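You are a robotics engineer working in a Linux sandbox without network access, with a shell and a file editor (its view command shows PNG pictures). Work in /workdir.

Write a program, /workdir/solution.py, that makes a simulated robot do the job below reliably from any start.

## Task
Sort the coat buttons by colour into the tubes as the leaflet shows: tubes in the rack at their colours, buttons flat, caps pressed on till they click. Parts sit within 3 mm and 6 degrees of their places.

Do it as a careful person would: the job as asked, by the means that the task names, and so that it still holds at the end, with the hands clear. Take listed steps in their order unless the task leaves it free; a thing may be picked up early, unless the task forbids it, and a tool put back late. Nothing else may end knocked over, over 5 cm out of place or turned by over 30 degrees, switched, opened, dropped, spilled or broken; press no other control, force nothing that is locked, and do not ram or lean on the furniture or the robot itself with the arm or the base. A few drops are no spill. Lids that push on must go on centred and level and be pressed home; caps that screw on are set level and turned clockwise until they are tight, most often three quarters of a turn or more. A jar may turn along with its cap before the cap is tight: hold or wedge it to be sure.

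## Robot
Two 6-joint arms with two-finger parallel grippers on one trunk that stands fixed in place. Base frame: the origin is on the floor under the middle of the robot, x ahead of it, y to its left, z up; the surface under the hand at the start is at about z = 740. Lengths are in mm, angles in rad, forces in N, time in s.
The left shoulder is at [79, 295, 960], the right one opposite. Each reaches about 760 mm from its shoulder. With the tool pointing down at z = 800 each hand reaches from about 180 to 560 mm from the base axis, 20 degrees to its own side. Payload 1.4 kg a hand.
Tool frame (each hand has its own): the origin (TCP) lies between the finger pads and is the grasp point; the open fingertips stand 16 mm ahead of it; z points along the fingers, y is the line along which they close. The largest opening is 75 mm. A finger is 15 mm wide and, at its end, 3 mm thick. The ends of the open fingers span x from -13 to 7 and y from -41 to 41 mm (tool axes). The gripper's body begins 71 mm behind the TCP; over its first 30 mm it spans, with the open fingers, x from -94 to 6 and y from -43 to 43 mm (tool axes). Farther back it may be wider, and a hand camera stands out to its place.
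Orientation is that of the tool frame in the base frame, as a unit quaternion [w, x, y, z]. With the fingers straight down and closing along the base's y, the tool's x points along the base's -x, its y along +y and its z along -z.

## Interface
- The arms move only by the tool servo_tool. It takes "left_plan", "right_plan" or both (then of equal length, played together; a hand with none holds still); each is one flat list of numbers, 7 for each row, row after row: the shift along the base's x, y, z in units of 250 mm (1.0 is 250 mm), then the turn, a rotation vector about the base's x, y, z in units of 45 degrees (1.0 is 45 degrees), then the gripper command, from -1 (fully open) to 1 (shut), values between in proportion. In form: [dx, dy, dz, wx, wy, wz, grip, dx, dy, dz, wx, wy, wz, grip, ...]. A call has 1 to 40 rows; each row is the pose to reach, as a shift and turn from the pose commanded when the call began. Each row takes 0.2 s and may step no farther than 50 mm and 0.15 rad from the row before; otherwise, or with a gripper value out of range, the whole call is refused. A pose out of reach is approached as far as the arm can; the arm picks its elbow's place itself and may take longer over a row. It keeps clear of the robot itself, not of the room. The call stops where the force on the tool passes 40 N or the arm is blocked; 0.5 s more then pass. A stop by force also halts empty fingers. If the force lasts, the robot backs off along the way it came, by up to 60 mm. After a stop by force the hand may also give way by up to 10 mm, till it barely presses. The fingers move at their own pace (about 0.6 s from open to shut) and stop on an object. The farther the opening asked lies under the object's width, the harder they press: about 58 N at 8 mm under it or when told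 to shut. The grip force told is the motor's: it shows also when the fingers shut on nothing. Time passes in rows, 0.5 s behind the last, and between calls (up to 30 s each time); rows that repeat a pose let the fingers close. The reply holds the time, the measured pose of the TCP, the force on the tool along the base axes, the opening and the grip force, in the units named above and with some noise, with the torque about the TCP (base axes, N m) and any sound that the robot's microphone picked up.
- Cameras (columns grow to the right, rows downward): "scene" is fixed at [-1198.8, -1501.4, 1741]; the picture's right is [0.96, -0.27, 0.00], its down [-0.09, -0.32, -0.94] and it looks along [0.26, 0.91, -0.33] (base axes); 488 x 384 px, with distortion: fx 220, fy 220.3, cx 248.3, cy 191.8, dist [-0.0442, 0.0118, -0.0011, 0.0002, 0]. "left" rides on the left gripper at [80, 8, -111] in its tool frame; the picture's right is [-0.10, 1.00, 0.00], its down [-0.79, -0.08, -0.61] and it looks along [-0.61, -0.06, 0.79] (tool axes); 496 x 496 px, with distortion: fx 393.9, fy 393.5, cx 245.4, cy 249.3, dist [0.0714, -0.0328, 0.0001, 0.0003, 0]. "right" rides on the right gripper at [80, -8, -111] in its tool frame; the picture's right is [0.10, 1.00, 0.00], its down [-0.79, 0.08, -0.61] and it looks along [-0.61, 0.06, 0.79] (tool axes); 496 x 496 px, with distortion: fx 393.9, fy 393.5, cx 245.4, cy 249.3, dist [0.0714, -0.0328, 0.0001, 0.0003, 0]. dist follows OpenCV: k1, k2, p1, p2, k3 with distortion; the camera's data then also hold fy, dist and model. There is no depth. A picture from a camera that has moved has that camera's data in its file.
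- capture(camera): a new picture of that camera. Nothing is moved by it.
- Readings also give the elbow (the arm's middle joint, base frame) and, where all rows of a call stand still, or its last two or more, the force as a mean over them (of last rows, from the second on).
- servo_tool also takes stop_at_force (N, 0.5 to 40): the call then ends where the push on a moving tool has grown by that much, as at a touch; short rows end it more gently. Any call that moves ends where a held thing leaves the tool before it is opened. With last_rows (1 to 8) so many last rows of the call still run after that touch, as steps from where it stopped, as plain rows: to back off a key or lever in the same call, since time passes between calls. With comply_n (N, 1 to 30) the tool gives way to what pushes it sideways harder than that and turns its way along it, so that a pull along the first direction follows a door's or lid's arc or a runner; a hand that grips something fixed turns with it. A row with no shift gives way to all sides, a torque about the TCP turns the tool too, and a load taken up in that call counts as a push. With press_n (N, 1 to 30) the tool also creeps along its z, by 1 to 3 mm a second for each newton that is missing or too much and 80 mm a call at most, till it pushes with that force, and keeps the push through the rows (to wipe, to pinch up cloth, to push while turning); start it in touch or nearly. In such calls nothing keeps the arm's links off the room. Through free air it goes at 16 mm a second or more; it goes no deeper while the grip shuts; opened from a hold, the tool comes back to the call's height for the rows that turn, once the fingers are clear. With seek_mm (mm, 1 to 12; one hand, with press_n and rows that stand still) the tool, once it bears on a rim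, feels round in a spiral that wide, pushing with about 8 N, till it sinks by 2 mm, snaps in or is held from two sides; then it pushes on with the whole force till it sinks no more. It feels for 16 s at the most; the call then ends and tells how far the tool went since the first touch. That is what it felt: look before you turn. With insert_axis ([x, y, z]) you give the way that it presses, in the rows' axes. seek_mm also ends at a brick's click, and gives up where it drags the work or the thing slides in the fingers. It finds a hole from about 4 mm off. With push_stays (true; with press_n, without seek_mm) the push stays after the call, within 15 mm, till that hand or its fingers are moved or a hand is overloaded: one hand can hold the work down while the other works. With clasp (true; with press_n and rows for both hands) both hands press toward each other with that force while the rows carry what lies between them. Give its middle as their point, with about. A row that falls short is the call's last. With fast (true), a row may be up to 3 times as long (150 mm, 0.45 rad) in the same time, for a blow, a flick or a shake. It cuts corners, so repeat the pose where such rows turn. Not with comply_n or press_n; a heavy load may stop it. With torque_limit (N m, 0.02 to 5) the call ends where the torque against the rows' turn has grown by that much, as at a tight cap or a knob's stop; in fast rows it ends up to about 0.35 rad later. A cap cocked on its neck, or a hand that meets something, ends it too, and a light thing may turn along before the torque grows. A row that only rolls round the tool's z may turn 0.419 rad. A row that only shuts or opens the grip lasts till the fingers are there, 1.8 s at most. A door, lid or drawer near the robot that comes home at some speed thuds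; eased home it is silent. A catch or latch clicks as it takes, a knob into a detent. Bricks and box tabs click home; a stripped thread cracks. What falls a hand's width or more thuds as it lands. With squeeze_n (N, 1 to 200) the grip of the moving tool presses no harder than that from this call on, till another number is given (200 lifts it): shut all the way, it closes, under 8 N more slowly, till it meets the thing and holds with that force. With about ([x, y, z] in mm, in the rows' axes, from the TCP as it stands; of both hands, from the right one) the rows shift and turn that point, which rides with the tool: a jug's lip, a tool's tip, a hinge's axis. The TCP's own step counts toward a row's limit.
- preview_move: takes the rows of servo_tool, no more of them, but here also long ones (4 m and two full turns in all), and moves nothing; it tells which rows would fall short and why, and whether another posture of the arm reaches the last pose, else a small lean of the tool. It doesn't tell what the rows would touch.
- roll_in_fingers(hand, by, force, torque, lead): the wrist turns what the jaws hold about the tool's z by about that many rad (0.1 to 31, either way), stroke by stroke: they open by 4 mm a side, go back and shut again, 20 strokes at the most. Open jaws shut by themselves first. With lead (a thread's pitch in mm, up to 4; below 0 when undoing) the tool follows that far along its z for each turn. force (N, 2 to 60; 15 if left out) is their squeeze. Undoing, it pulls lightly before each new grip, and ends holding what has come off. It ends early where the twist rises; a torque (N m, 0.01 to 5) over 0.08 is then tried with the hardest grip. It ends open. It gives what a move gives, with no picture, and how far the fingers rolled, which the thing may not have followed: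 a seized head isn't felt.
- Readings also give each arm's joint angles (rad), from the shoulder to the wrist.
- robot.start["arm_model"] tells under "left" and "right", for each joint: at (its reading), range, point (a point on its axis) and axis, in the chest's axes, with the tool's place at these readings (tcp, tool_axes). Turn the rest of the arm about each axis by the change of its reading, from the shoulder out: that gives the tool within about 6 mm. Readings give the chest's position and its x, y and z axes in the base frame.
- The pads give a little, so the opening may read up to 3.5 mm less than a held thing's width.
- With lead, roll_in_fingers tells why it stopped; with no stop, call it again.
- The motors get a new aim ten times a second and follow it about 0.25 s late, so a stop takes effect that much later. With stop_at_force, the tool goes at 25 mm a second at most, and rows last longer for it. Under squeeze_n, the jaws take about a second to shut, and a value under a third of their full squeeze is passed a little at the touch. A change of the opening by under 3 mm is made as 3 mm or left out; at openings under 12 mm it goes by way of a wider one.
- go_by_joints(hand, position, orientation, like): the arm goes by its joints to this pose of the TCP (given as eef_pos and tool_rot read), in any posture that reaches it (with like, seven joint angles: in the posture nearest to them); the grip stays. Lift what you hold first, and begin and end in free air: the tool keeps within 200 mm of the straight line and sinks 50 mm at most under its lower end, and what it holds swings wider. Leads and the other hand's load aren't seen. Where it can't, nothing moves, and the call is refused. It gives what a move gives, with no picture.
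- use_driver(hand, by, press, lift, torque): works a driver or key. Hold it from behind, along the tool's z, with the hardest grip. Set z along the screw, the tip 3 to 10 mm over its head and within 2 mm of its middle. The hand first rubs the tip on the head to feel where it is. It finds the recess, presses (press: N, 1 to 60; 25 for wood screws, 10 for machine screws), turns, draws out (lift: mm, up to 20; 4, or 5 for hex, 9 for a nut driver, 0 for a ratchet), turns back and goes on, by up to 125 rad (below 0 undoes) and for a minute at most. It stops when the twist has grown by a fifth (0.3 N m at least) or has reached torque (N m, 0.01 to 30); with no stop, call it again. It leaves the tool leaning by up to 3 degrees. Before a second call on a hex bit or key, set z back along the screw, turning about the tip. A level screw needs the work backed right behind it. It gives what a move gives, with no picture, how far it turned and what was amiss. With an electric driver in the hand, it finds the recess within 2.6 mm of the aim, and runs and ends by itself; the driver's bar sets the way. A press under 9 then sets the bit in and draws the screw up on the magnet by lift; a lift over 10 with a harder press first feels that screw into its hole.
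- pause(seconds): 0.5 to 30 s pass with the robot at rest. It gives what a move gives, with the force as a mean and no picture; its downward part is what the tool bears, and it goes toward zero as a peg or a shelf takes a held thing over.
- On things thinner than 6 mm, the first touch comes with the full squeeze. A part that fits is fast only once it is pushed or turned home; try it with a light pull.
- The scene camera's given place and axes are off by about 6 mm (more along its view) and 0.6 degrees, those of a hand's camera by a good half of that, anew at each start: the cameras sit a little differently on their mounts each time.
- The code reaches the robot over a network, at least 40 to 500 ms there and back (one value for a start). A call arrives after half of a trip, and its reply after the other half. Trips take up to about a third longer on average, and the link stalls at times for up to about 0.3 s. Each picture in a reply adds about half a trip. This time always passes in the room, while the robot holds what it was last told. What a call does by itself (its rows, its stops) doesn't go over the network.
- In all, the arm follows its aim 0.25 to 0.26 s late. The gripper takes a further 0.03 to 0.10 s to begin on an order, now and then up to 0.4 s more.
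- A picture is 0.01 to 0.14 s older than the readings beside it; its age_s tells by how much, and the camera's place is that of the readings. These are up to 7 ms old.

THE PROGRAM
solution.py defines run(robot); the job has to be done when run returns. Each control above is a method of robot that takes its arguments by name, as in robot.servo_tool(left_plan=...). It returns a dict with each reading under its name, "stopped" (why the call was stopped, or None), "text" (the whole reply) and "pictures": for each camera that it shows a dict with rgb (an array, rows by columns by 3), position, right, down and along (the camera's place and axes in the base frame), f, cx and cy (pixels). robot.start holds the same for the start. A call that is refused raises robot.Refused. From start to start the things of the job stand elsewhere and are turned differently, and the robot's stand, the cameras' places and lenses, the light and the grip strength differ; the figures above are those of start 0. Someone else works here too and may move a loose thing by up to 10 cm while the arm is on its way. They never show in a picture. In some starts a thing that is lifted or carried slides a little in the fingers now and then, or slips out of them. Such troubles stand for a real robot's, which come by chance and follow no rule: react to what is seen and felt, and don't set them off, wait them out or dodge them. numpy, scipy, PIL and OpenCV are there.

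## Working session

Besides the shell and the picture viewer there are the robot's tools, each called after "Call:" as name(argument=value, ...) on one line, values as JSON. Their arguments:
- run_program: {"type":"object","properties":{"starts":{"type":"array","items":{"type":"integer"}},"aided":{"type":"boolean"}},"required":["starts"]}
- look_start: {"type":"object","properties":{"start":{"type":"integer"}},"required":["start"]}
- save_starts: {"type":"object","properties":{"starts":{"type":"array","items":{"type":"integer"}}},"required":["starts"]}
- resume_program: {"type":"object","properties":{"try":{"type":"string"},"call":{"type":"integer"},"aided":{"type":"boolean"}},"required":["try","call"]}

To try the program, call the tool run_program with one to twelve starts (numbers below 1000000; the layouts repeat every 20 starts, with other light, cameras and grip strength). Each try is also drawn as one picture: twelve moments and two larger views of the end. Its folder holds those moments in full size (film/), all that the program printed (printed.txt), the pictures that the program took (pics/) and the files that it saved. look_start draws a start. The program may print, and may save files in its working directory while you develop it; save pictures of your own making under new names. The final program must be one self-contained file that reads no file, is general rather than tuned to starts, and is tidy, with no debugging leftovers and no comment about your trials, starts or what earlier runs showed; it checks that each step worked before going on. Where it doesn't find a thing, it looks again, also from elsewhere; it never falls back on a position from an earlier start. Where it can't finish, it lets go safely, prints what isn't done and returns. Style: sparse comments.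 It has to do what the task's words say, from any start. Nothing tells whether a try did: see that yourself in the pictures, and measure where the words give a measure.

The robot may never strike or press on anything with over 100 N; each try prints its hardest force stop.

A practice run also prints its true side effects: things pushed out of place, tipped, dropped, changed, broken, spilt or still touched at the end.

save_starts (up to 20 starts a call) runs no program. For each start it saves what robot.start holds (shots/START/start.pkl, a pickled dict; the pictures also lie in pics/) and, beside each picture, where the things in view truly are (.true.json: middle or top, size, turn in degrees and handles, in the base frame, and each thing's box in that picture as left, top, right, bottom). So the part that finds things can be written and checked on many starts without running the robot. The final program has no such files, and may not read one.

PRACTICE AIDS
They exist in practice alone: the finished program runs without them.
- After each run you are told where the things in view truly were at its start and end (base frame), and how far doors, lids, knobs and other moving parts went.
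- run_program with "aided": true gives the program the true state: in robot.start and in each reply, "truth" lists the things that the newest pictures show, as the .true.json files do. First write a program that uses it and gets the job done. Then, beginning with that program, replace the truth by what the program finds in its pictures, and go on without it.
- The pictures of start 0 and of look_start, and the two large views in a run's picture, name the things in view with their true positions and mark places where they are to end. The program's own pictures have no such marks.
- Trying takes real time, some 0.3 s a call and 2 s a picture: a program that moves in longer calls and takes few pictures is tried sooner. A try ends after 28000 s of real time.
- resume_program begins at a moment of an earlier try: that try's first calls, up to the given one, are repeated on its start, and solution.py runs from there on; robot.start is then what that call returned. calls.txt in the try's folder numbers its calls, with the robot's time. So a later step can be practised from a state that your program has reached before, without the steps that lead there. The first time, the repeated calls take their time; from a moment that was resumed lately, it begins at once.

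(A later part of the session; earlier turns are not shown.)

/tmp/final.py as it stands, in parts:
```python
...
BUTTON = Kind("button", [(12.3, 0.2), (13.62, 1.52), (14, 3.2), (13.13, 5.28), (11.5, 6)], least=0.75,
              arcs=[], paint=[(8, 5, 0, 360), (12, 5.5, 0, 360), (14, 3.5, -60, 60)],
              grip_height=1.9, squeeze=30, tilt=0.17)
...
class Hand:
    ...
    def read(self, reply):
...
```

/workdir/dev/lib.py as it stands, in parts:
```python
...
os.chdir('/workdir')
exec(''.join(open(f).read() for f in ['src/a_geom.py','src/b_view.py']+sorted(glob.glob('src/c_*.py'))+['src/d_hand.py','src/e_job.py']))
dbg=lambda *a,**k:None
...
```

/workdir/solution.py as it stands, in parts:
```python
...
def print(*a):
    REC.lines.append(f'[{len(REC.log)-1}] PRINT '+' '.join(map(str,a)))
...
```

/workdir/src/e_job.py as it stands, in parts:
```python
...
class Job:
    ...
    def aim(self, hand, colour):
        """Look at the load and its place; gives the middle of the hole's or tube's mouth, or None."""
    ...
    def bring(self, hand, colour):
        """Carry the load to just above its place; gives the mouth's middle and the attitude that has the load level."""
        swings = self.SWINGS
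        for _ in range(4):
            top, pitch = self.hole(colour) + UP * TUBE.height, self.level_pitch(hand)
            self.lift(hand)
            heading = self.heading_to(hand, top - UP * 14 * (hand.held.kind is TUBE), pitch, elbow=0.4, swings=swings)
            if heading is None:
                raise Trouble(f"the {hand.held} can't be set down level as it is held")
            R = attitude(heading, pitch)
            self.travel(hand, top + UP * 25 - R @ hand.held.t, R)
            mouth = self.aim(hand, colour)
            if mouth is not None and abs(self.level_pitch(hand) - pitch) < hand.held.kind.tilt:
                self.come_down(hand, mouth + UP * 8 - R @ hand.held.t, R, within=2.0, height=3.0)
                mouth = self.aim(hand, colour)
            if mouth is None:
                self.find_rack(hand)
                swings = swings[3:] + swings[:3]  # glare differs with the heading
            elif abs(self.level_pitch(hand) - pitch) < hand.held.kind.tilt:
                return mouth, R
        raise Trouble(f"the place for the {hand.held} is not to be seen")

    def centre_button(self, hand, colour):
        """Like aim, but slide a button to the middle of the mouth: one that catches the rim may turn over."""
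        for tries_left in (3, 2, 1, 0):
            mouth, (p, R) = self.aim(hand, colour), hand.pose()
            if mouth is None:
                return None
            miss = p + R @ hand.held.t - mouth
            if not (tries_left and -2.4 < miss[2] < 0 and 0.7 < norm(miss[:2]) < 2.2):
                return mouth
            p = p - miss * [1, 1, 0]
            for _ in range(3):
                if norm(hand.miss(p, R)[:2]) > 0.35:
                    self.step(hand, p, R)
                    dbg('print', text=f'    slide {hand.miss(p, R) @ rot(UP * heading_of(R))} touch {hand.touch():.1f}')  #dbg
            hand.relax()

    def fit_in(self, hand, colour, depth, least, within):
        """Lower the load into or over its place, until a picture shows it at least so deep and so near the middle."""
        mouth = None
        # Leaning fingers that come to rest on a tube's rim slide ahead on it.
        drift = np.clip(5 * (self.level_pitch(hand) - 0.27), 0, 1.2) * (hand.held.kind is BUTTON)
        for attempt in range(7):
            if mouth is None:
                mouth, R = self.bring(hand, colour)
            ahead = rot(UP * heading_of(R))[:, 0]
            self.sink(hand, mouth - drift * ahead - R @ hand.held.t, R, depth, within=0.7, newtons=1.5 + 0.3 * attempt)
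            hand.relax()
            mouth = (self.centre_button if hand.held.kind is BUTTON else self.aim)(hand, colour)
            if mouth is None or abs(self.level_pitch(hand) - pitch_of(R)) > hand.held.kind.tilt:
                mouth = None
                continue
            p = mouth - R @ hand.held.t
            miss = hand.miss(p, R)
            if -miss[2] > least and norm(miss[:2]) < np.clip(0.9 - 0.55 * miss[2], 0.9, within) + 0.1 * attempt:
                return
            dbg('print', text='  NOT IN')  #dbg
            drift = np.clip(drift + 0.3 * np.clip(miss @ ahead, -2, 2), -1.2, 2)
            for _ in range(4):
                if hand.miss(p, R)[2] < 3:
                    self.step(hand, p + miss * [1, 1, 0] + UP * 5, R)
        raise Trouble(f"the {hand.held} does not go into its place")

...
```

```bash
cd /workdir && cat dev/slips.py; python3 dev/slips.py 058; head -30 runs/058_start58/dbg.txt; grep -n "slide\|slip" runs/058_start58/dbg.txt | head -80
```

```text
import glob,re,sys,numpy as np
np.set_printoptions(suppress=True,precision=1,linewidth=200)
R=[];G=[]
for f in sorted(glob.glob(f'/workdir/runs/{sys.argv[1]}_start*/dbg.txt')):
    if '/050_' in f or '/052_' in f: continue
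    st=None
    for l in open(f):
        m=re.search(r'pick (\w+) (\w+) (\w+) pitch (-?\d+)',l)
        if m:
            st=dict(run=f.split('/')[-2],pitch=int(m[4]),lies=None,slip='',phase='carry',grips=0) if m[2]=='button' else None
            if st: R.append(st)
        if not st: continue
        m=re.search(r'lies x (\S+) z (\S+) clearance (\S+)',l)
        if m: st['lies']=np.array([float(x) for x in m.groups()]); st['grips']+=1
        m=re.search(r'grip miss \[(.*?)\] width (\S+)',l)
        if m: st['gm']=np.array([float(x) for x in m[1].split()]+[float(m[2])])
        if 'aim off' in l: st['phase']='mouth'
        if 'get hold' in l: st['slip']='nohold'; st['call']=l[:6]; st=None
        elif 'SLIP' in l or 'on its edge' in l: st['slip']=st['phase']; st['call']=l[:6]; st=None
print(len(R),np.bincount([r['grips'] for r in R]))
for r in R:
    if r['slip']: print(r['run'],r['call'],r['slip'],'pitch',r['pitch'],'lies',r['lies'],'grips',r['grips'],r.get('gm'))
A=np.array([np.r_[r['lies'],r['slip'] in('carry','mouth'),r['pitch']] for r in R if r['lies'] is not None and r['slip']!='nohold'])
for name,col,edges in (('z',1,[-9,-2,-1.5,-1,-.5,0,2]),('clr',2,[-1,1.3,1.7,2.1,2.5,2.9,5])):
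    print(name,' '.join(f'[{a},{b}) {int(A[s,3].sum())}/{s.sum()}' for a,b in zip(edges,edges[1:]) for s in [(A[:,col]>=a)&(A[:,col]<b)]))
for a,b in ((0,5),(5,15),(15,25),(25,60)):
    s=(A[:,4]>=a)&(A[:,4]<b); print(a,b,s.sum(),A[s,:3].mean(0),A[s,:3].std(0))
104 [ 9 75 15  4  1]
058_start126 [451]  nohold pitch 9 lies None grips 0 [1.  0.3 3.8 0.4]
058_start34 [845]  carry pitch 16 lies [-3.5 -0.3  1.9] grips 2 [-1.4  0.   0.  26.7]
058_start34 [907]  nohold pitch 21 lies None grips 0 [-0.7  2.6  0.6  0. ]
058_start38 [818]  nohold pitch 25 lies None grips 0 [3.7 1.8 4.2 0. ]
058_start38 [850]  nohold pitch 25 lies None grips 0 [ 5.1 -3.6  5.2 15.8]
058_start526 [520]  mouth pitch 9 lies [-3.1 -0.2  2.5] grips 1 [-0.5  0.3  0.6 26.5]
058_start526 [608]  nohold pitch 21 lies None grips 0 [ 9.   1.6 11.7  8.6]
058_start526 [753]  nohold pitch 21 lies None grips 0 [ 1.2 -0.2  4.2  0. ]
058_start57 [458]  nohold pitch 28 lies None grips 0 [0.4 0.3 1.2 0. ]
058_start57 [602]  nohold pitch 16 lies None grips 0 [ 0.4 -0.2  4.2  0. ]
058_start58 [369]  mouth pitch 30 lies [-2.2  0.4  2.4] grips 2 [-1.   0.1  0.5 26.2]
058_start58 [412]  mouth pitch 30 lies [-0.2  0.1  3.2] grips 1 [ 1.1 -0.3  1.3 26.2]
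058_start58 [815]  mouth pitch 25 lies [-1.5  0.1  2.6] grips 1 [-0.1  0.4  0.8 26.6]
z [-9,-2) 0/3 [-2,-1.5) 0/4 [-1.5,-1) 0/23 [-1,-0.5) 0/34 [-0.5,0) 2/21 [0,2) 3/10
clr [-1,1.3) 0/11 [1.3,1.7) 0/21 [1.7,2.1) 1/21 [2.1,2.5) 1/24 [2.5,2.9) 2/10 [2.9,5) 1/8
0 5 25 [-3.8 -1.   2.2] [1.1 0.6 0.6]
5 15 22 [-3.5 -0.8  1.9] [1.  0.5 0.5]
15 25 26 [-1.9 -0.8  1.8] [1.2 0.4 0.5]
25 60 22 [-1.7 -0.5  2. ] [1.  0.6 0.6]
[13] mount [ 1.0 -0.5 -6.4] miss 0.04 n [4, 5]
[17]   rack n 553 share 0.87 dt [490.2 -97.3   9.0] dr [   1.9   -3.3 -138.0]
[38] mount [-5.5 -1.5  4.1] miss 0.06 n [5, 4]
[42]   rack n 389 share 0.91 dt [ 7.8 17.0  0.5] dr [ 3.1  0.0 -3.1]
[67] loose yet4 354 -307, blt4 490 -360, crt3 422 -334, pic3 328 -373, blc3 396 -400, yec2 531 -453, crc3 464 -426, crc3 362 -308, pit2 559 -388
[69] pick blue tube right pitch 25 swing 0.0
[72]   see blue tube blue [ 1.8 -1.9 -1.9] z 741.9
[75]   see blue tube blue [-0.1  0.6  0.2] z 742.0
[78]   rest [-0.5 -1.4  0.7] [-0.5 -1.4  0.7]
[79]   grip miss [-0.6  0.1  0.5] width 34.9
[84]   held [-0.4 -0.1  0.2] tilt 0.0 share 0.90 seen 0.85 w 34.9
[84]   aim off [-10.2  -2.5  39.3]
[88]   held [-0.3 -0.0  0.0] tilt 0.2 share 0.85 seen 0.86 w 34.9
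[88]   aim off [ 1.5  0.8 10.8]
[97]     sink 10.8 5.2 5.2 2.2 5.7 4.8 2.5 -1.5 -5.1 -8.3 | xy [-0.5 -0.7] worst [1.0 0.7] N 1.3
[99]   held [-0.4 -0.1  0.2] tilt 0.2 share 0.74 seen 0.86 w 34.9
[99]   wide [-0.5 -0.1  0.3] tilt [ 0.3  0.2 -0.1] share 0.75 n 154 156
[99]   aim off [-0.4 -0.0 -7.5]
[102]   check share 1.00
[102]   TRUTH tube 563 -25 771 t0
[104] pick yellow tube right pitch 11 swing 0.0
[107]   see yellow tube yellow [ 3.5 -1.1 -1.6] z 743.2
[110]   see yellow tube yellow [0.2 0.9 0.1] z 743.3
[114]   rest [ 0.2 -1.2  0.3] [ 0.1 -1.2  0.2]
[115]   grip miss [ 0.3 -1.0 -1.2] width 35.2
[121]   held [ 0.1 -0.1 -0.1] tilt -0.1 share 0.93 seen 0.84 w 35.2
[121]   aim off [-8.0 -1.4 38.7]
[126]   held [ 0.2 -0.0 -0.1] tilt -0.1 share 0.92 seen 0.84 w 35.2
[126]   aim off [0.9 1.1 8.4]
[140]     sink 8.4 1.8 1.4 2.6 2.6 1.9 1.3 1.6 2.8 2.6 0.7 -3.0 -5.1 -6.8 -8.9 | xy [-0.4  0.3] worst [0.9 0.4] N 2.5
106:[357]     slide [ 0.4 -1.4  0.3] touch -2.3
107:[358]     slide [ 0.6 -1.4  0.4] touch -2.2
108:[359]     slide [-1.8 -1.6 -0.2] touch -2.1
111:[362]     slide [-1.6 -1.4  0.0] touch -1.9
112:[363]     slide [ 2.9 -1.5  3.0] touch -1.7
113:[364]     slide [ 1.3 -0.9 -0.3] touch -1.2
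116:[367]     slide [0.9 0.4 0.5] touch -2.4
122:[369] PRINT Trouble: the blue button slipped out of the fingers
143:[412] PRINT Trouble: the blue button slipped out of the fingers
162:[484]     slide [ 1.2 -0.7  0.6] touch -1.8
163:[485]     slide [-0.0 -0.6 -0.1] touch -1.8
164:[486]     slide [ 0.1 -0.7  0.3] touch -1.7
167:[489]     slide [ 0.7 -1.0  0.6] touch -1.8
168:[490]     slide [ 0.6 -0.4  0.1] touch -1.7
169:[491]     slide [ 0.7 -0.7  0.4] touch -1.6
172:[494]     slide [ 0.8 -0.5  0.8] touch -1.8
173:[495]     slide [ 0.2 -0.6 -0.2] touch -1.6
174:[496]     slide [ 0.3 -0.7  0.1] touch -1.6
211:[694]     slide [-0.3  0.8  0.1] touch -1.5
212:[695]     slide [-0.3  0.3  0.1] touch -1.5
213:[696]     slide [-0.3  0.3  0.1] touch -1.4
216:[699]     slide [0.4 0.6 0.5] touch -1.5
217:[700]     slide [0.3 0.6 0.3] touch -1.4
218:[701]     slide [ 0.5  0.5 -0.0] touch -1.3
257:[809]     slide [ 0.0 -0.8  0.7] touch -0.9
258:[810]     slide [-0.0 -0.8  0.5] touch -0.7
259:[811]     slide [-0.1 -0.3  0.5] touch -0.6
266:[815] PRINT Trouble: the pink button slipped out of the fingers
288:[878]     slide [ 0.6 -0.3  0.9] touch -1.3
289:[879]     slide [ 0.8 -0.3  0.6] touch -0.8
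290:[880]     slide [ 0.4 -0.3  0.1] touch -0.6
293:[883]     slide [ 0.8 -0.4  0.6] touch -1.2
294:[884]     slide [0.8 0.5 0.8] touch -1.0
295:[885]     slide [ 0.6 -0.5 -0.0] touch -0.8
298:[888]     slide [ 0.9 -0.3  0.5] touch -1.3
299:[889]     slide [ 1.0 -0.4  0.5] touch -1.1
300:[890]     slide [ 0.8 -0.7  0.2] touch -1.0
326:[963]     slide [1.2 0.0 0.5] touch -0.6
327:[964]     slide [ 0.6 -0.1 -0.1] touch -0.6
328:[965]     slide [ 0.9 -0.3  0.9] touch -0.4
331:[968]     slide [1.0 0.3 0.6] touch -0.5
332:[969]     slide [ 1.0 -0.3 -0.0] touch -0.5
333:[970]     slide [1.0 0.2 0.6] touch -0.4
336:[973]     slide [1.3 0.3 0.7] touch -0.6
337:[974]     slide [ 0.9 -0.2  0.5] touch -0.4
338:[975]     slide [1.2 0.3 0.1] touch -0.3
365:[1065]     slide [ 0.8 -0.3 -0.4] touch -1.3
366:[1066]     slide [ 0.7 -0.2 -0.4] touch -1.3
367:[1067]     slide [ 0.7 -0.2 -0.3] touch -1.4
370:[1070]     slide [ 0.8 -0.4 -0.1] touch -1.1
371:[1071]     slide [ 0.6 -0.2 -0.5] touch -1.4
372:[1072]     slide [ 0.6 -0.3 -0.3] touch -1.5
375:[1075]     slide [ 0.8 -0.4 -0.4] touch -1.1
376:[1076]     slide [ 0.7  0.0 -0.4] touch -1.3
377:[1077]     slide [ 0.7  0.0 -0.4] touch -1.4
399:[1136]     slide [1.7 0.5 0.4] touch -1.4
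400:[1137]     slide [-1.3  0.2  0.1] touch -1.2
401:[1138]     slide [-1.3  0.1  0.1] touch -1.1
405:[1141]     slide [0.8 0.7 3.5] touch -0.2
406:[1142]     slide [-0.5  0.6  0.8] touch 0.0
407:[1143]     slide [-0.7  0.5  0.3] touch 0.1
```

```bash
cd /workdir && sed -n 98,146p runs/058_start58/dbg.txt; sed -n 250,268p runs/058_start58/dbg.txt; grep -n -B14 -A3 "slipped" runs/058_start526/dbg.txt
```

```text
[330]   lies x -2.2 z 0.4 clearance 2.4
[335]   held [0.2 0.3 0.0]
[335]   aim off [-1.3  1.3 23.6]
[338]   held [0.2 0.3 0.0]
[338]   aim off [ 1.0 -0.0 11.0]
[354]     sink 11.0 10.2 0.2 -0.1 -0.6 -1.0 -1.1 -1.2 -1.1 -1.5 -1.7 -2.0 -1.7 -2.3 -2.1 -2.4 -2.9 | xy [0.6 0.6] worst [3.6 2.1] N 3.9
[356]   held [-0.1 -0.0  0.0]
[356]   aim off [ 0.3 -1.3 -1.5]
[357]     slide [ 0.4 -1.4  0.3] touch -2.3
[358]     slide [ 0.6 -1.4  0.4] touch -2.2
[359]     slide [-1.8 -1.6 -0.2] touch -2.1
[361]   held [-0.2  0.0  0.0]
[361]   aim off [-1.3 -1.1 -1.5]
[362]     slide [-1.6 -1.4  0.0] touch -1.9
[363]     slide [ 2.9 -1.5  3.0] touch -1.7
[364]     slide [ 1.3 -0.9 -0.3] touch -1.2
[366]   held [0.2 0.3 0.0]
[366]   aim off [ 1.6  0.1 -0.7]
[367]     slide [0.9 0.4 0.5] touch -2.4
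[368] STOP stopped in row 1 (left hand): the held thing left the tool; the commanded pose is now the measured one
[368] OUT []
[369] STOP stopped in row 1 (left hand): the held thing left the tool; the commanded pose is now the measured one
[369] OUT []
[369] SLIP at [550.6 -23.7 806.0]
[369] PRINT Trouble: the blue button slipped out of the fingers
[374]   count 2 [-1.1 23.7] attempt 1
[374]   TRUTH tube 563 -24 771 t0; button 563 -25 765 t0; button 564 -23 759 t0
[376] pick blue button left pitch 30 swing 0.0
[379]   see blue button blue [ 1.4 -1.7  0.0] z 743.4
[383]   see blue button blue [-3.2 -0.5  0.0] z 743.5
[394]     sink 6.7 5.8 1.6 -0.9 -0.9 -2.2 -2.6 -2.7 -2.8 -2.9 | xy [ 1.0 -0.3] worst [2.0 1.1] N 3.6
[394]   floor -2.9
[395]   see blue button blue [ 2.6 -0.8  0.0] z 740.5
[398]   rest [-0.3 -0.0  0.7] [ 0.0 -0.6  1.1]
[400]   rest [-0.1 -0.4  0.4] [ 0.0 -0.3  0.4]
[401]   grip miss [ 1.1 -0.3  1.3] width 26.2
[402]   lies x -0.2 z 0.1 clearance 3.2
[407]   held [0.5 0.1 0.0]
[407]   aim off [-2.7  1.3 21.3]
[410]   holes 0.17
[410]   held [-7.5  0.6 -0.0]
[410]   aim off [-7.9 -0.4  9.2]
[411] STOP stopped in row 1 (left hand): the held thing left the tool; the commanded pose is now the measured one
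[411] OUT []
[412] SLIP at [552.4 -25.6 815.1]
[412] PRINT Trouble: the blue button slipped out of the fingers
[417]   count 3 [-0.8 14.8] attempt 1
[417]   TRUTH tube 564 -24 771 t0; button 562 -25 765 t0; button 562 -24 771 t0; button 564 -24 759 t0
[419] pick yellow button left pitch 28 swing 0.0
[793]   held [0.3 0.0 0.0]
[793]   aim off [-3.5  1.6 14.8]
[795]   held [0.3 0.0 0.0]
[795]   aim off [-1.6 -0.2  7.1]
[806]     sink 7.1 1.0 0.4 -1.6 -1.9 -2.5 -2.0 -2.3 -2.9 -2.4 -2.8 -3.1 | xy [ 0.5 -0.8] worst [2.4 1.3] N 2.9
[808]   held [ 0.3 -0.0  0.0]
[808]   aim off [ 0.5 -0.7 -1.8]
[809]     slide [ 0.0 -0.8  0.7] touch -0.9
[810]     slide [-0.0 -0.8  0.5] touch -0.7
[811]     slide [-0.1 -0.3  0.5] touch -0.6
[812] STOP stopped in row 1 (left hand): the held thing left the tool; the commanded pose is now the measured one
[812] OUT []
[813]   holes -0.00
[813]   held [ 0.3 -0.0  0.0]
[813]   aim off [ 0.9 -1.4 -1.3]
[815] SLIP at [ 451.4 -111.0  806.6]
[815] PRINT Trouble: the pink button slipped out of the fingers
[820]   count 1 [ 0.0 27.0] attempt 1
[820]   TRUTH tube 464 -111 771 t0; button 463 -110 759 t0
181-[504]   lies x -3.1 z -0.2 clearance 2.5
182-[510]   held [0.0 0.1 0.0]
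183-[510]   aim off [-2.6  1.7 24.8]
184-[514]   holes 0.17
185-[514]   held [0.1 0.0 0.0]
186-[514]   aim off [ 0.3 -0.7  6.8]
187-[516]     sink 6.8 3.7 -0.9 | xy [-3.4 -0.1] worst [3.4 0.1] N 1.2
188-[517] STOP stopped in row 1 (left hand): the held thing left the tool; the commanded pose is now the measured one
189-[517] OUT []
190-[518]   holes 0.02
191-[518]   held [0.1 0.0 0.0]
192-[518]   aim off [-5.6 -3.9 -2.5]
193-[518]   NOT IN
194-[520] SLIP at [355.6 -73.9 808.8]
195:[520] PRINT Trouble: the yellow button slipped out of the fingers
196-[525]   count 2 [-1.7  5.3] attempt 1
197-[525]   TRUTH tube 353 -80 771 t0; button 353 -80 759 t0; button 353 -81 765 t180
198-[528]   count 2 [ 2.7 48.2] attempt 2
```

```bash
cd /workdir && cp -r src dev/src_058 && python3 - <<'E'
import re
s=open('src/e_job.py').read()
a=s.index('    def centre_button'); b=s.index('    def fit_in')
s=s[:a]+s[b:]
old="mouth = (self.centre_button if hand.held.kind is BUTTON else self.aim)(hand, colour)"
assert old in s
s=s.replace(old,"mouth = self.aim(hand, colour)")
open('src/e_job.py','w').write(s)
E
cp -r src dev/src_059 && python3 dev/final.py && cp solution.py dev/final_059.py && wc solution.py && grep -n "dbg\|truth\|REC\|open(" solution.py; diff dev/final_055.py solution.py; python3 -m pyflakes solution.py 2>&1 | head
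```

```text
once: ['__str__']
attrs never read: set()
lines 1842 long []
 1842 11643 89045 solution.py
214c214,215
<         self.count = int((seen & (trust > 0.2) & (np.abs(offset - J @ step) < 1.0)).sum())
---
>         hits = seen & (trust > 0.2) & (np.abs(offset - J @ step) < 1.0)
>         self.count = int(hits.sum())
215a217
>         self.share_outside_glare = self.count / max(1, (hits | seen & (sample(view.rgb, uv).min(1) < 235)).sum())
480c482
< def paint_at(view, points):
---
> def paint_at(view, points, free=None):
482c484
<     return sample(view.paint, uv)[sample(view.free, uv) > 0] + 3
---
>     return sample(view.paint, uv)[sample(view.free if free is None else free, uv) > 0] + 3
499c501
< def colour_at(view, points):
---
> def colour_at(view, points, free=None):
501c503
<     paint = paint_at(view, points)
---
>     paint = paint_at(view, points, free)
513c515
< def labels_agree(view, t, R):
---
> def labels_agree(view, t, R, free):
516c518
<     found = [(colour_at(view, (patch + [hole[0], 0, 0]) @ R.T + t), colour) for colour, hole in HOLES.items()]
---
>     found = [(colour_at(view, (patch + [hole[0], 0, 0]) @ R.T + t, free), colour) for colour, hole in HOLES.items()]
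643a646,648
>     def has_rack(self):
>         return self.P[-1, -1] < 0.5
> 
898a904,909
>     def release(self, width):
>         """Open the fingers so wide, but not where that would hold a tube from within."""
>         self.jaws(width)
>         if self.width < width - 5:
>             self.jaws(self.width - 8)
> 
988c999,1000
<             fit = fit_rack_widely(view, guess, yaw, view.without(hidden, 5))
---
>             free = view.without(hidden, 5)
>             fit = fit_rack_widely(view, guess, yaw, free)
994c1006
<             if fit.share < 0.8:
---
>             if fit.share_outside_glare < 0.8:
996c1008
<                 if nudged.share > max(0.75, fit.share + 0.1):
---
>                 if nudged.share_outside_glare > max(0.75, fit.share_outside_glare + 0.1) and nudged.share > fit.share:
999c1011,1012
<         if fit.count < 40 or fit.share < 0.65 or not labels_agree(view, fit.t, fit.R):
---
>         clear = fit.count >= 40 and fit.share > (0.42 if widely else 0.3) and fit.share_outside_glare > 0.65
>         if not (clear and labels_agree(view, fit.t, fit.R, free)):
1001c1014
<         if widely and not (self.calibration.P[-1, -1] < 0.5 and norm(fit.t - t) < 45 and not hand.calibrated):
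---
>         if widely and not (self.calibration.has_rack() and norm(fit.t - t) < 45 and not hand.calibrated):
1033c1046
<         for x, y in ((335, 85), (270, 130), (400, 110), (300, 0)):
---
>         for x, y, swing in ((335, 85, 0), (270, 130, 0.7), (400, 110, -0.7), (300, 0, 0)):
1036,1038c1049,1053
<             if score < 0.5 or not hand.calibrated:
<                 view = score > 0.2 and self.view_from(hand, t, 300, 0)
<             if view and self.see_rack(hand, view, widely=True):
---
>             if score < 0.25 and self.calibration.has_rack():
>                 view = self.view_from(hand, self.calibration.rack()[0], 300, 0, swing)
>             elif score < 0.5 or not hand.calibrated:
>                 view = score > 0.2 and self.view_from(hand, t, 300, 0, swing)
>             if view and (self.see_rack(hand, view, widely=True) or hand.calibrated and self.see_rack(hand, view)):
1076c1091,1092
<             hand.jaws(2 * part.kind.radius + 12)  # they may have caught it by its rim where it landed
---
>             if part.kind is not BUTTON:  # the fingers may have caught it by its rim where it landed
>                 hand.release(2 * part.kind.radius + 12)
1373a1390
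>         self.lift(hand)
1472a1490
>         swings = self.SWINGS
1476c1494
<             heading = self.heading_to(hand, top - UP * 14 * (hand.held.kind is TUBE), pitch, elbow=0.4)
---
>             heading = self.heading_to(hand, top - UP * 14 * (hand.held.kind is TUBE), pitch, elbow=0.4, swings=swings)
1486a1505
>                 swings = swings[3:] + swings[:3]  # glare differs with the heading
python3.13: No module named pyflakes
```

```bash
cd /workdir && grep -n "withdraw" dev/final_055.py solution.py; python3 -c "import solution; print('ok')"
```

```text
dev/final_055.py:1801:    def withdraw(self):
dev/final_055.py:1818:        self.attempt(self.withdraw)
solution.py:1820:    def withdraw(self):
solution.py:1837:        self.attempt(self.withdraw)
ok
```

Call:
run_program(starts=[530,531,532,533,534,535,536,537,538,539])

```text
start 530: the program ran to its end; ended at 1552 s after 1416 calls; force stops 0; side effects: none; picture: runs/059_start530/film.png
truly, at the start (base frame, mm): tube rack middle [539.0, 46.0, 752.0], turned -73.0 degrees; coat button middle [455.0, 370.0, 747.0], turned -32.0 degrees; coat button middle [546.0, 323.0, 747.0], turned -83.0 degrees; coat button middle [405.0, 257.0, 747.0], turned -83.0 degrees; yellow-banded tube middle [444.0, -205.0, 763.0], turned -81.0 degrees; coat button middle [431.0, 313.0, 747.0], turned -45.0 degrees; coat button middle [524.0, 263.0, 747.0], turned -4.0 degrees; coat button middle [401.0, 368.0, 747.0], turned -30.0 degrees; coat button middle [487.0, 319.0, 747.0], turned -40.0 degrees; coat button middle [577.0, 268.0, 747.0], turned -42.0 degrees; coat button middle [516.0, 377.0, 747.0], turned -64.0 degrees; coat button middle [465.0, 257.0, 747.0], turned -86.0 degrees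; tube cap middle [526.0, -264.0, 751.0], turned -81.0 degrees; tube cap middle [668.0, -243.0, 751.0], turned -81.0 degrees; tube cap middle [454.0, -275.0, 751.0], turned -81.0 degrees; tube cap middle [597.0, -253.0, 751.0], turned -81.0 degrees
truly, at the end (base frame, mm): tube rack middle [540.0, 46.0, 752.0], turned -73.0 degrees; pink-banded tube middle [555.0, 15.0, 771.0], turned -59.0 degrees; coat button middle [556.0, 15.0, 771.0], turned -71.0 degrees; coat button middle [556.0, 16.0, 765.0], turned -46.0 degrees; coat button middle [555.0, 16.0, 759.0], turned -67.0 degrees; cream-banded tube middle [575.0, -47.0, 771.0], turned -68.0 degrees; coat button middle [576.0, -47.0, 765.0], turned -141.0 degrees; coat button middle [574.0, -47.0, 759.0], turned -150.0 degrees; tube cap middle [536.0, 79.0, 788.0], turned -43.0 degrees; tube cap middle [555.0, 15.0, 788.0], turned -51.0 degrees; tube cap middle [575.0, -47.0, 788.0], turned -59.0 degrees; coat button tray middle [495.0, 318.0, 746.0], turned -87.0 degrees
Done.

start 531: the program ran to its end; ended at 1250 s after 1112 calls; force stops 0; side effects: none; picture: runs/059_start531/film.png
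truly, at the start (base frame, mm): tube rack middle [418.0, -94.0, 752.0], turned 21.0 degrees; blue-banded tube middle [443.0, -288.0, 763.0], turned -100.0 degrees; coat button middle [399.0, 173.0, 747.0], turned -34.0 degrees; coat button middle [489.0, 122.0, 747.0], turned -85.0 degrees; coat button middle [345.0, 62.0, 747.0], turned -86.0 degrees; yellow-banded tube middle [301.0, -263.0, 763.0], turned -100.0 degrees; coat button middle [519.0, 180.0, 747.0], turned -43.0 degrees; coat button middle [373.0, 117.0, 747.0], turned -47.0 degrees; coat button middle [464.0, 63.0, 747.0], turned -6.0 degrees; pink-banded tube middle [514.0, -300.0, 763.0], turned -100.0 degrees; coat button middle [345.0, 173.0, 747.0], turned -32.0 degrees; coat button middle [430.0, 121.0, 747.0], turned -43.0 degrees; coat button middle [517.0, 67.0, 747.0], turned -44.0 degrees; cream-banded tube middle [372.0, -275.0, 763.0], turned -100.0 degrees; coat button middle [461.0, 177.0, 747.0], turned -67.0 degrees; coat button middle [405.0, 60.0, 747.0], turned -88.0 degrees
truly, at the end (base frame, mm): tube rack middle [418.0, -94.0, 752.0], turned 21.0 degrees; pink-banded tube middle [446.0, -77.0, 771.0], turned -69.0 degrees; coat button middle [445.0, -76.0, 765.0], turned -45.0 degrees; coat button middle [445.0, -78.0, 759.0], turned -63.0 degrees; coat button middle [446.0, -76.0, 771.0], turned -63.0 degrees; cream-banded tube middle [507.0, -53.0, 771.0], turned -77.0 degrees; coat button middle [507.0, -52.0, 759.0], turned -93.0 degrees; tube cap middle [323.0, -125.0, 788.0], turned -55.0 degrees; tube cap middle [384.0, -101.0, 788.0], turned -57.0 degrees; coat button tray middle [432.0, 118.0, 746.0], turned -90.0 degrees; tube tray middle [401.0, -317.0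, 746.0], turned -100.0 degrees
Done.

start 532: the program ran to its end; ended at 1722 s after 1562 calls; force stops 0; side effects: none; picture: runs/059_start532/film.png
truly, at the start (base frame, mm): tube rack middle [469.0, -7.0, 752.0], turned 167.0 degrees; blue-banded tube middle [457.0, -265.0, 763.0], turned -88.0 degrees; coat button middle [405.0, 265.0, 747.0], turned -40.0 degrees; coat button middle [489.0, 205.0, 747.0], turned -91.0 degrees; coat button middle [340.0, 160.0, 747.0], turned -92.0 degrees; yellow-banded tube middle [313.0, -270.0, 763.0], turned -88.0 degrees; coat button middle [525.0, 260.0, 747.0], turned -48.0 degrees; coat button middle [458.0, 149.0, 747.0], turned -12.0 degrees; coat button middle [351.0, 271.0, 747.0], turned -38.0 degrees; coat button middle [430.0, 210.0, 747.0], turned -49.0 degrees; coat button middle [511.0, 147.0, 747.0], turned -50.0 degrees; cream-banded tube middle [385.0, -268.0, 763.0], turned -88.0 degrees; coat button middle [467.0, 263.0, 747.0], turned -73.0 degrees; coat button middle [399.0, 152.0, 747.0], turned -94.0 degrees; tube cap middle [387.0, -339.0, 751.0], turned -88.0 degrees; tube cap middle [531.0, -334.0, 751.0], turned -88.0 degrees
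truly, at the end (base frame, mm): tube rack middle [469.0, -7.0, 752.0], turned 167.0 degrees; coat button middle [565.0, -35.0, 771.0], turned -102.0 degrees; coat button tray middle [442.0, 207.0, 746.0], turned -95.0 degrees; tube tray middle [422.0, -303.0, 746.0], turned -88.0 degrees
Trouble: the fingers did not get hold of the blue button
Trouble: the fingers did not get hold of the blue button
Trouble: the fingers did not get hold of the blue button
Trouble: the fingers did not get hold of the blue button
Trouble: the fingers did not get hold of the blue button
Trouble: the yellow button slipped out of the fingers
Trouble: the yellow button is not in its tube
Done.

start 533: the program ran to its end; ended at 1476 s after 1195 calls; force stops 0; side effects: none; picture: runs/059_start533/film.png
truly, at the start (base frame, mm): tube rack middle [445.0, -32.0, 752.0], turned 139.0 degrees; blue-banded tube middle [450.0, -328.0, 763.0], turned -115.0 degrees; coat button middle [372.0, 297.0, 747.0], turned -49.0 degrees; coat button middle [446.0, 224.0, 747.0], turned -100.0 degrees; yellow-banded tube middle [319.0, -267.0, 763.0], turned -115.0 degrees; coat button middle [332.0, 249.0, 747.0], turned -62.0 degrees; pink-banded tube middle [515.0, -358.0, 763.0], turned -115.0 degrees; coat button middle [320.0, 311.0, 747.0], turned -47.0 degrees; coat button middle [388.0, 238.0, 747.0], turned -58.0 degrees; coat button middle [459.0, 164.0, 747.0], turned -59.0 degrees; cream-banded tube middle [385.0, -297.0, 763.0], turned -115.0 degrees; coat button middle [433.0, 285.0, 747.0], turned -82.0 degrees; tube cap middle [354.0, -361.0, 751.0], turned -115.0 degrees; tube cap middle [485.0, -422.0, 751.0], turned -115.0 degrees; tube cap middle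 [289.0, -331.0, 751.0], turned -115.0 degrees; tube cap middle [420.0, -392.0, 751.0], turned -115.0 degrees
truly, at the end (base frame, mm): tube rack middle [444.0, -33.0, 752.0], turned 139.0 degrees; blue-banded tube middle [515.0, -103.0, 771.0], turned -84.0 degrees; coat button middle [515.0, -102.0, 771.0], turned -150.0 degrees; yellow-banded tube middle [465.0, -60.0, 771.0], turned -93.0 degrees; coat button middle [464.0, -61.0, 765.0], turned -85.0 degrees; coat button middle [464.0, -59.0, 771.0], turned -49.0 degrees; pink-banded tube middle [416.0, -16.0, 771.0], turned -69.0 degrees; coat button middle [416.0, -17.0, 759.0], turned -76.0 degrees; coat button middle [416.0, -16.0, 765.0], turned -102.0 degrees; coat button middle [416.0, -15.0, 771.0], turned -88.0 degrees; cream-banded tube middle [366.0, 27.0, 771.0], turned -68.0 degrees; coat button middle [366.0, 27.0, 759.0], turned -121.0 degrees; coat button middle [366.0, 26.0, 765.0], turned -124.0 degrees; tube cap middle [515.0, -103.0, 788.0], turned -80.0 degrees; tube cap middle [465.0, -60.0, 788.0], turned -68.0 degrees; tube cap middle [416.0, -16.0, 788.0], turned -68.0 degrees
Done.

start 534: the program ran to its end; ended at 1115 s after 1072 calls; force stops 0; side effects: none; picture: runs/059_start534/film.png
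truly, at the start (base frame, mm): tube rack middle [402.0, 24.0, 752.0], turned -78.0 degrees; blue-banded tube middle [360.0, -221.0, 763.0], turned -84.0 degrees; coat button middle [297.0, 365.0, 747.0], turned -40.0 degrees; coat button middle [380.0, 305.0, 747.0], turned -91.0 degrees; coat button middle [417.0, 359.0, 747.0], turned -49.0 degrees; coat button middle [265.0, 311.0, 747.0], turned -53.0 degrees; coat button middle [350.0, 249.0, 747.0], turned -12.0 degrees; pink-banded tube middle [432.0, -214.0, 763.0], turned -84.0 degrees; coat button middle [322.0, 309.0, 747.0], turned -49.0 degrees; coat button middle [403.0, 247.0, 747.0], turned -50.0 degrees; cream-banded tube middle [288.0, -228.0, 763.0], turned -84.0 degrees; coat button middle [359.0, 362.0, 747.0], turned -73.0 degrees; coat button middle [291.0, 252.0, 747.0], turned -94.0 degrees; tube cap middle [295.0, -299.0, 751.0], turned -84.0 degrees; tube cap middle [439.0, -285.0, 751.0], turned -84.0 degrees; tube cap middle [367.0, -292.0, 751.0], turned -84.0 degrees
truly, at the end (base frame, mm): tube rack middle [401.0, 24.0, 752.0], turned -78.0 degrees; yellow-banded tube middle [400.0, 57.0, 771.0], turned -123.0 degrees; coat button middle [400.0, 56.0, 759.0], turned -99.0 degrees; pink-banded tube middle [414.0, -8.0, 771.0], turned -59.0 degrees; coat button middle [414.0, -9.0, 771.0], turned -151.0 degrees; coat button middle [413.0, -7.0, 765.0], turned -103.0 degrees; coat button middle [413.0, -9.0, 759.0], turned -81.0 degrees; cream-banded tube middle [427.0, -72.0, 771.0], turned -65.0 degrees; coat button middle [426.0, -73.0, 759.0], turned -144.0 degrees; coat button middle [428.0, -72.0, 765.0], turned -94.0 degrees; tube cap middle [387.0, 122.0, 788.0], turned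 -82.0 degrees; tube cap middle [400.0, 57.0, 788.0], turned -39.0 degrees; coat button tray middle [323.0, 308.0, 746.0], turned -95.0 degrees; tube tray middle [328.0, -261.0, 746.0], turned -84.0 degrees; leaflet middle [631.0, 60.0, 873.0], turned -89.0 degrees
Done.

start 535: the program ran to its end; ended at 1087 s after 1104 calls; force stops 0; side effects: none; picture: runs/059_start535/film.png
truly, at the start (base frame, mm): tube rack middle [406.0, 55.0, 752.0], turned 7.0 degrees; blue-banded tube middle [440.0, -117.0, 763.0], turned -84.0 degrees; coat button middle [394.0, 419.0, 747.0], turned -33.0 degrees; coat button middle [484.0, 369.0, 747.0], turned -84.0 degrees; coat button middle [342.0, 307.0, 747.0], turned -85.0 degrees; yellow-banded tube middle [297.0, -133.0, 763.0], turned -84.0 degrees; coat button middle [368.0, 362.0, 747.0], turned -46.0 degrees; coat button middle [460.0, 310.0, 747.0], turned -5.0 degrees; pink-banded tube middle [511.0, -110.0, 763.0], turned -84.0 degrees; coat button middle [340.0, 418.0, 747.0], turned -31.0 degrees; coat button middle [425.0, 367.0, 747.0], turned -42.0 degrees; coat button middle [513.0, 314.0, 747.0], turned -43.0 degrees; cream-banded tube middle [368.0, -125.0, 763.0], turned -84.0 degrees; coat button middle [456.0, 424.0, 747.0], turned -66.0 degrees; coat button middle [401.0, 306.0, 747.0], turned -87.0 degrees; tube cap middle [376.0, -196.0, 751.0], turned -84.0 degrees
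truly, at the end (base frame, mm): tube rack middle [405.0, 55.0, 752.0], turned 7.0 degrees; pink-banded tube middle [437.0, 65.0, 771.0], turned -62.0 degrees; cream-banded tube middle [502.0, 73.0, 771.0], turned -56.0 degrees; coat button middle [501.0, 72.0, 765.0], turned -107.0 degrees; tube cap middle [306.0, 49.0, 788.0], turned -47.0 degrees; tube cap middle [372.0, 57.0, 788.0], turned -49.0 degrees; tube cap middle [437.0, 65.0, 788.0], turned -78.0 degrees; tube cap middle [502.0, 73.0, 788.0], turned -61.0 degrees; coat button tray middle [428.0, 363.0, 746.0], turned -88.0 degrees; tube tray middle [408.0, -157.0, 746.0], turned -84.0 degrees; leaflet middle [698.0, 31.0, 873.0], turned -90.0 degrees
Done.

start 536: the program ran to its end; ended at 1357 s after 1116 calls; force stops 0; side effects: none; picture: runs/059_start536/film.png
truly, at the start (base frame, mm): tube rack middle [408.0, 93.0, 752.0], turned -89.0 degrees; blue-banded tube middle [418.0, -136.0, 763.0], turned -86.0 degrees; coat button middle [341.0, 439.0, 747.0], turned -37.0 degrees; coat button middle [427.0, 383.0, 747.0], turned -88.0 degrees; coat button middle [280.0, 331.0, 747.0], turned -89.0 degrees; yellow-banded tube middle [274.0, -145.0, 763.0], turned -86.0 degrees; coat button middle [460.0, 439.0, 747.0], turned -46.0 degrees; coat button middle [311.0, 384.0, 747.0], turned -50.0 degrees; coat button middle [399.0, 325.0, 747.0], turned -10.0 degrees; coat button middle [287.0, 442.0, 747.0], turned -36.0 degrees; coat button middle [368.0, 385.0, 747.0], turned -46.0 degrees; coat button middle [452.0, 326.0, 747.0], turned -48.0 degrees; cream-banded tube middle [346.0, -140.0, 763.0], turned -86.0 degrees; coat button middle [403.0, 439.0, 747.0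], turned -70.0 degrees; coat button middle [340.0, 326.0, 747.0], turned -91.0 degrees; tube cap middle [351.0, -211.0, 751.0], turned -86.0 degrees
truly, at the end (base frame, mm): tube rack middle [408.0, 93.0, 752.0], turned -89.0 degrees; yellow-banded tube middle [413.0, 126.0, 771.0], turned -47.0 degrees; pink-banded tube middle [415.0, 61.0, 771.0], turned -61.0 degrees; coat button middle [414.0, 60.0, 765.0], turned -81.0 degrees; cream-banded tube middle [415.0, -6.0, 771.0], turned -75.0 degrees; coat button middle [414.0, -5.0, 765.0], turned -131.0 degrees; coat button middle [414.0, -5.0, 759.0], turned -136.0 degrees; tube cap middle [413.0, 126.0, 788.0], turned -49.0 degrees; tube cap middle [415.0, 61.0, 788.0], turned -96.0 degrees; tube cap middle [415.0, -6.0, 788.0], turned -61.0 degrees; coat button tray middle [370.0, 384.0, 746.0], turned -92.0 degrees; leaflet middle [647.0, 153.0, 873.0], turned -90.0 degrees; tube tray middle [384.0, -174.0, 746.0], turned -86.0 degrees
Done.

start 537: the program ran to its end; ended at 1545 s after 1171 calls; force stops 0; side effects: none; picture: runs/059_start537/film.png
truly, at the start (base frame, mm): tube rack middle [509.0, 59.0, 752.0], turned 107.0 degrees; coat button middle [406.0, 387.0, 747.0], turned -32.0 degrees; coat button middle [497.0, 339.0, 747.0], turned -83.0 degrees; yellow-banded tube middle [429.0, -172.0, 763.0], turned -93.0 degrees; coat button middle [382.0, 330.0, 747.0], turned -45.0 degrees; coat button middle [475.0, 280.0, 747.0], turned -4.0 degrees; coat button middle [352.0, 385.0, 747.0], turned -30.0 degrees; coat button middle [438.0, 336.0, 747.0], turned -41.0 degrees; coat button middle [528.0, 285.0, 747.0], turned -42.0 degrees; cream-banded tube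 middle [501.0, -176.0, 763.0], turned -93.0 degrees; coat button middle [468.0, 393.0, 747.0], turned -65.0 degrees; tube cap middle [642.0, -254.0, 751.0], turned -93.0 degrees; tube cap middle [426.0, -243.0, 751.0], turned -93.0 degrees; tube cap middle [570.0, -250.0, 751.0], turned -93.0 degrees; coat button tray middle [440.0, 335.0, 746.0], turned -87.0 degrees; tube tray middle [535.0, -213.0, 746.0], turned -93.0 degrees
truly, at the end (base frame, mm): tube rack middle [509.0, 59.0, 752.0], turned 107.0 degrees; blue-banded tube middle [533.0, -38.0, 771.0], turned -76.0 degrees; coat button middle [532.0, -38.0, 771.0], turned -75.0 degrees; coat button middle [532.0, -37.0, 759.0], turned -75.0 degrees; yellow-banded tube middle [514.0, 25.0, 771.0], turned -72.0 degrees; coat button middle [514.0, 24.0, 771.0], turned -90.0 degrees; coat button middle [513.0, 25.0, 759.0], turned -84.0 degrees; coat button middle [514.0, 23.0, 765.0], turned -5.0 degrees; pink-banded tube middle [494.0, 89.0, 771.0], turned -60.0 degrees; coat button middle [493.0, 89.0, 771.0], turned -72.0 degrees; coat button middle [495.0, 88.0, 765.0], turned -88.0 degrees; coat button middle [493.0, 88.0, 759.0], turned -64.0 degrees; cream-banded tube middle [474.0, 151.0, 771.0], turned -24.0 degrees; coat button middle [472.0, 151.0, 765.0], turned -111.0 degrees; tube cap middle [533.0, -38.0, 788.0], turned -71.0 degrees; tube cap middle [514.0, 25.0, 788.0], turned -62.0 degrees
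Done.

start 538: the program ran to its end; ended at 1485 s after 1291 calls; force stops 0; side effects: none; picture: runs/059_start538/film.png
truly, at the start (base frame, mm): tube rack middle [485.0, -85.0, 752.0], turned -139.0 degrees; blue-banded tube middle [497.0, -357.0, 763.0], turned -112.0 degrees; coat button middle [426.0, 220.0, 747.0], turned -38.0 degrees; coat button middle [511.0, 162.0, 747.0], turned -89.0 degrees; yellow-banded tube middle [364.0, -303.0, 763.0], turned -112.0 degrees; coat button middle [395.0, 165.0, 747.0], turned -51.0 degrees; coat button middle [482.0, 105.0, 747.0], turned -11.0 degrees; pink-banded tube middle [564.0, -384.0, 763.0], turned -112.0 degrees; coat button middle [372.0, 224.0, 747.0], turned -37.0 degrees; coat button middle [452.0, 165.0, 747.0], turned -47.0 degrees; coat button middle [535.0, 104.0, 747.0], turned -49.0 degrees; cream-banded tube middle [430.0, -330.0, 763.0], turned -112.0 degrees; coat button middle [488.0, 219.0, 747.0], turned -71.0 degrees; coat button middle [423.0, 106.0, 747.0], turned -92.0 degrees; tube cap middle [404.0, -396.0, 751.0], turned -112.0 degrees; tube cap middle [537.0, -450.0, 751.0], turned -112.0 degrees
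truly, at the end (base frame, mm): tube rack middle [485.0, -85.0, 752.0], turned -139.0 degrees; pink-banded tube middle [464.0, -112.0, 771.0], turned -73.0 degrees; coat button middle [465.0, -112.0, 759.0], turned -48.0 degrees; coat button middle [463.0, -112.0, 771.0], turned -73.0 degrees; coat button middle [463.0, -111.0, 765.0], turned -93.0 degrees; cream-banded tube middle [414.0, -154.0, 771.0], turned -83.0 degrees; coat button middle [414.0, -154.0, 759.0], turned -109.0 degrees; tube cap middle [564.0, -24.0, 788.0], turned -66.0 degrees; tube cap middle [514.0, -68.0, 788.0], turned -67.0 degrees; tube cap middle [464.0, -112.0, 788.0], turned -72.0 degrees; coat button tray middle [460.0, 166.0, 746.0], turned -94.0 degrees; tube tray middle [450.0, -377.0, 746.0], turned -112.0 degrees
Trouble: the fingers did not get hold of the blue button
Trouble: the fingers did not get hold of the cream button
Done.

start 539: the program ran to its end; ended at 1242 s after 1224 calls; force stops 0; side effects: none; picture: runs/059_start539/film.png
truly, at the start (base frame, mm): tube rack middle [459.0, -75.0, 752.0], turned -95.0 degrees; blue-banded tube middle [447.0, -343.0, 763.0], turned -106.0 degrees; coat button middle [356.0, 250.0, 747.0], turned -36.0 degrees; coat button middle [443.0, 196.0, 747.0], turned -87.0 degrees; coat button middle [298.0, 141.0, 747.0], turned -88.0 degrees; yellow-banded tube middle [308.0, -302.0, 763.0], turned -106.0 degrees; coat button middle [476.0, 253.0, 747.0], turned -45.0 degrees; coat button middle [327.0, 194.0, 747.0], turned -49.0 degrees; coat button middle [417.0, 138.0, 747.0], turned -8.0 degrees; pink-banded tube middle [516.0, -363.0, 763.0], turned -106.0 degrees; coat button middle [302.0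, 252.0, 747.0], turned -34.0 degrees; coat button middle [384.0, 196.0, 747.0], turned -45.0 degrees; coat button middle [470.0, 139.0, 747.0], turned -46.0 degrees; cream-banded tube middle [377.0, -322.0, 763.0], turned -106.0 degrees; coat button middle [418.0, 252.0, 747.0], turned -69.0 degrees; coat button middle [357.0, 137.0, 747.0], turned -90.0 degrees
truly, at the end (base frame, mm): tube rack middle [458.0, -75.0, 752.0], turned -95.0 degrees; blue-banded tube middle [473.0, 23.0, 771.0], turned -62.0 degrees; coat button middle [473.0, 23.0, 765.0], turned -94.0 degrees; yellow-banded tube middle [467.0, -43.0, 771.0], turned -70.0 degrees; coat button middle [468.0, -43.0, 765.0], turned -78.0 degrees; coat button middle [466.0, -44.0, 759.0], turned -68.0 degrees; coat button middle [467.0, -43.0, 771.0], turned -28.0 degrees; pink-banded tube middle [461.0, -109.0, 771.0], turned -71.0 degrees; coat button middle [462.0, -109.0, 765.0], turned -21.0 degrees; coat button middle [460.0, -109.0, 759.0], turned -82.0 degrees; coat button middle [461.0, -110.0, 771.0], turned -70.0 degrees; cream-banded tube middle [456.0, -175.0, 771.0], turned -83.0 degrees; coat button middle [457.0, -176.0, 759.0], turned -147.0 degrees; coat button middle [456.0, -176.0, 765.0], turned -163.0 degrees; tube cap middle [473.0, 23.0, 788.0], turned -50.0 degrees; tube cap middle [456.0, -175.0, 788.0], turned -70.0 degrees
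Trouble: the fingers did not get hold of the cream button
Trouble: the fingers did not get hold of the cream button
Done.
```

```bash
cd /workdir && cat dev/visits.py && ls runs/059_start532 runs/059_start532/film && python3 dev/visits.py 059 76
```

```text
exec(open('dev/lib.py').read())
import json
RACKS={0:(520,23,-86),1:(380,105,67),2:(507,105,-24),3:(326,-89,161),4:(430,-36,-120),5:(437,3,-81),6:(380,-101,-27),7:(359,63,49),8:(345,8,170),9:(411,-43,168)}
for s in range(10,20):
    T=[t for f in glob.glob(f'shots/{s}/pics/*.true.json') for t in (lambda j:j if isinstance(j,list) else j.get('things',[]))(json.load(open(f))) if t['name']=='tube rack']
    if T: RACKS[s]=(*T[0].get('centre',T[0].get('middle'))[:2],T[0].get('yaw',T[0].get('turn')))
rows=[];S=int(sys.argv[2])
for d in [d for d in sorted(glob.glob(f'runs/{sys.argv[1]}_start*')) if len(sys.argv)<4 or d[-3:] in sys.argv[3:]]:
    x,y,a=RACKS[int(d.split('start')[-1])%20]; holes={c:np.array([x,y,775.])+rot(UP*np.radians(a))@h for c,h in HOLES.items()}
    seq=[]
    for f in sorted(glob.glob(d+'/pics/*t.json'),key=lambda f:int(os.path.basename(f).split('_')[0])):
        j=json.load(open(f)); p,R=Hand.told_camera(j); ray=R@[0,-0.17,1]; tip=p+ray/norm(ray)*147
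        c=min(holes,key=lambda c:norm((holes[c]-tip)[:2])); c=c if norm((holes[c]-tip)[:2])<33 and tip[2]<870 else None
        if seq and seq[-1][0]==c: seq[-1]=(c,f,j,seq[-1][3]+1)
        else: seq.append((c,f,j,1))
    ims=[]
    for c,f,j,n in seq:
        if c and n>1:
            v=View(dict(j,rgb=cv2.imread(f[:-4]+'png')[...,::-1]),np.ones(3)); v.p,v.R=Hand.told_camera(j)
            im=cv2.resize(crop(v,holes[c],80,1),(S,S),interpolation=cv2.INTER_AREA); cv2.putText(im,c[:2] if ims else d[-3:],(1,10),0,.4,(255,0,0),1); ims.append(im)
    print(d[-3:],len(ims),end='; '); N=1600//S
    rows+=ims+[np.zeros((S,S,3),np.uint8)]*(-len(ims)%N)
sheet(rows,N)
runs/059_start532:
calls.txt
film
film.png
pics
printed.txt
solution.py

runs/059_start532/film:
00_0s.png
01_51s.png
02_103s.png
03_159s.png
04_249s.png
05_382s.png
06_632s.png
07_782s.png
08_963s.png
09_1184s.png
10_1460s.png
11_1722s.png
530 19; 531 20; 532 20; 533 21; 534 20; 535 20; 536 20; 537 20; 538 20; 539 20; 
```

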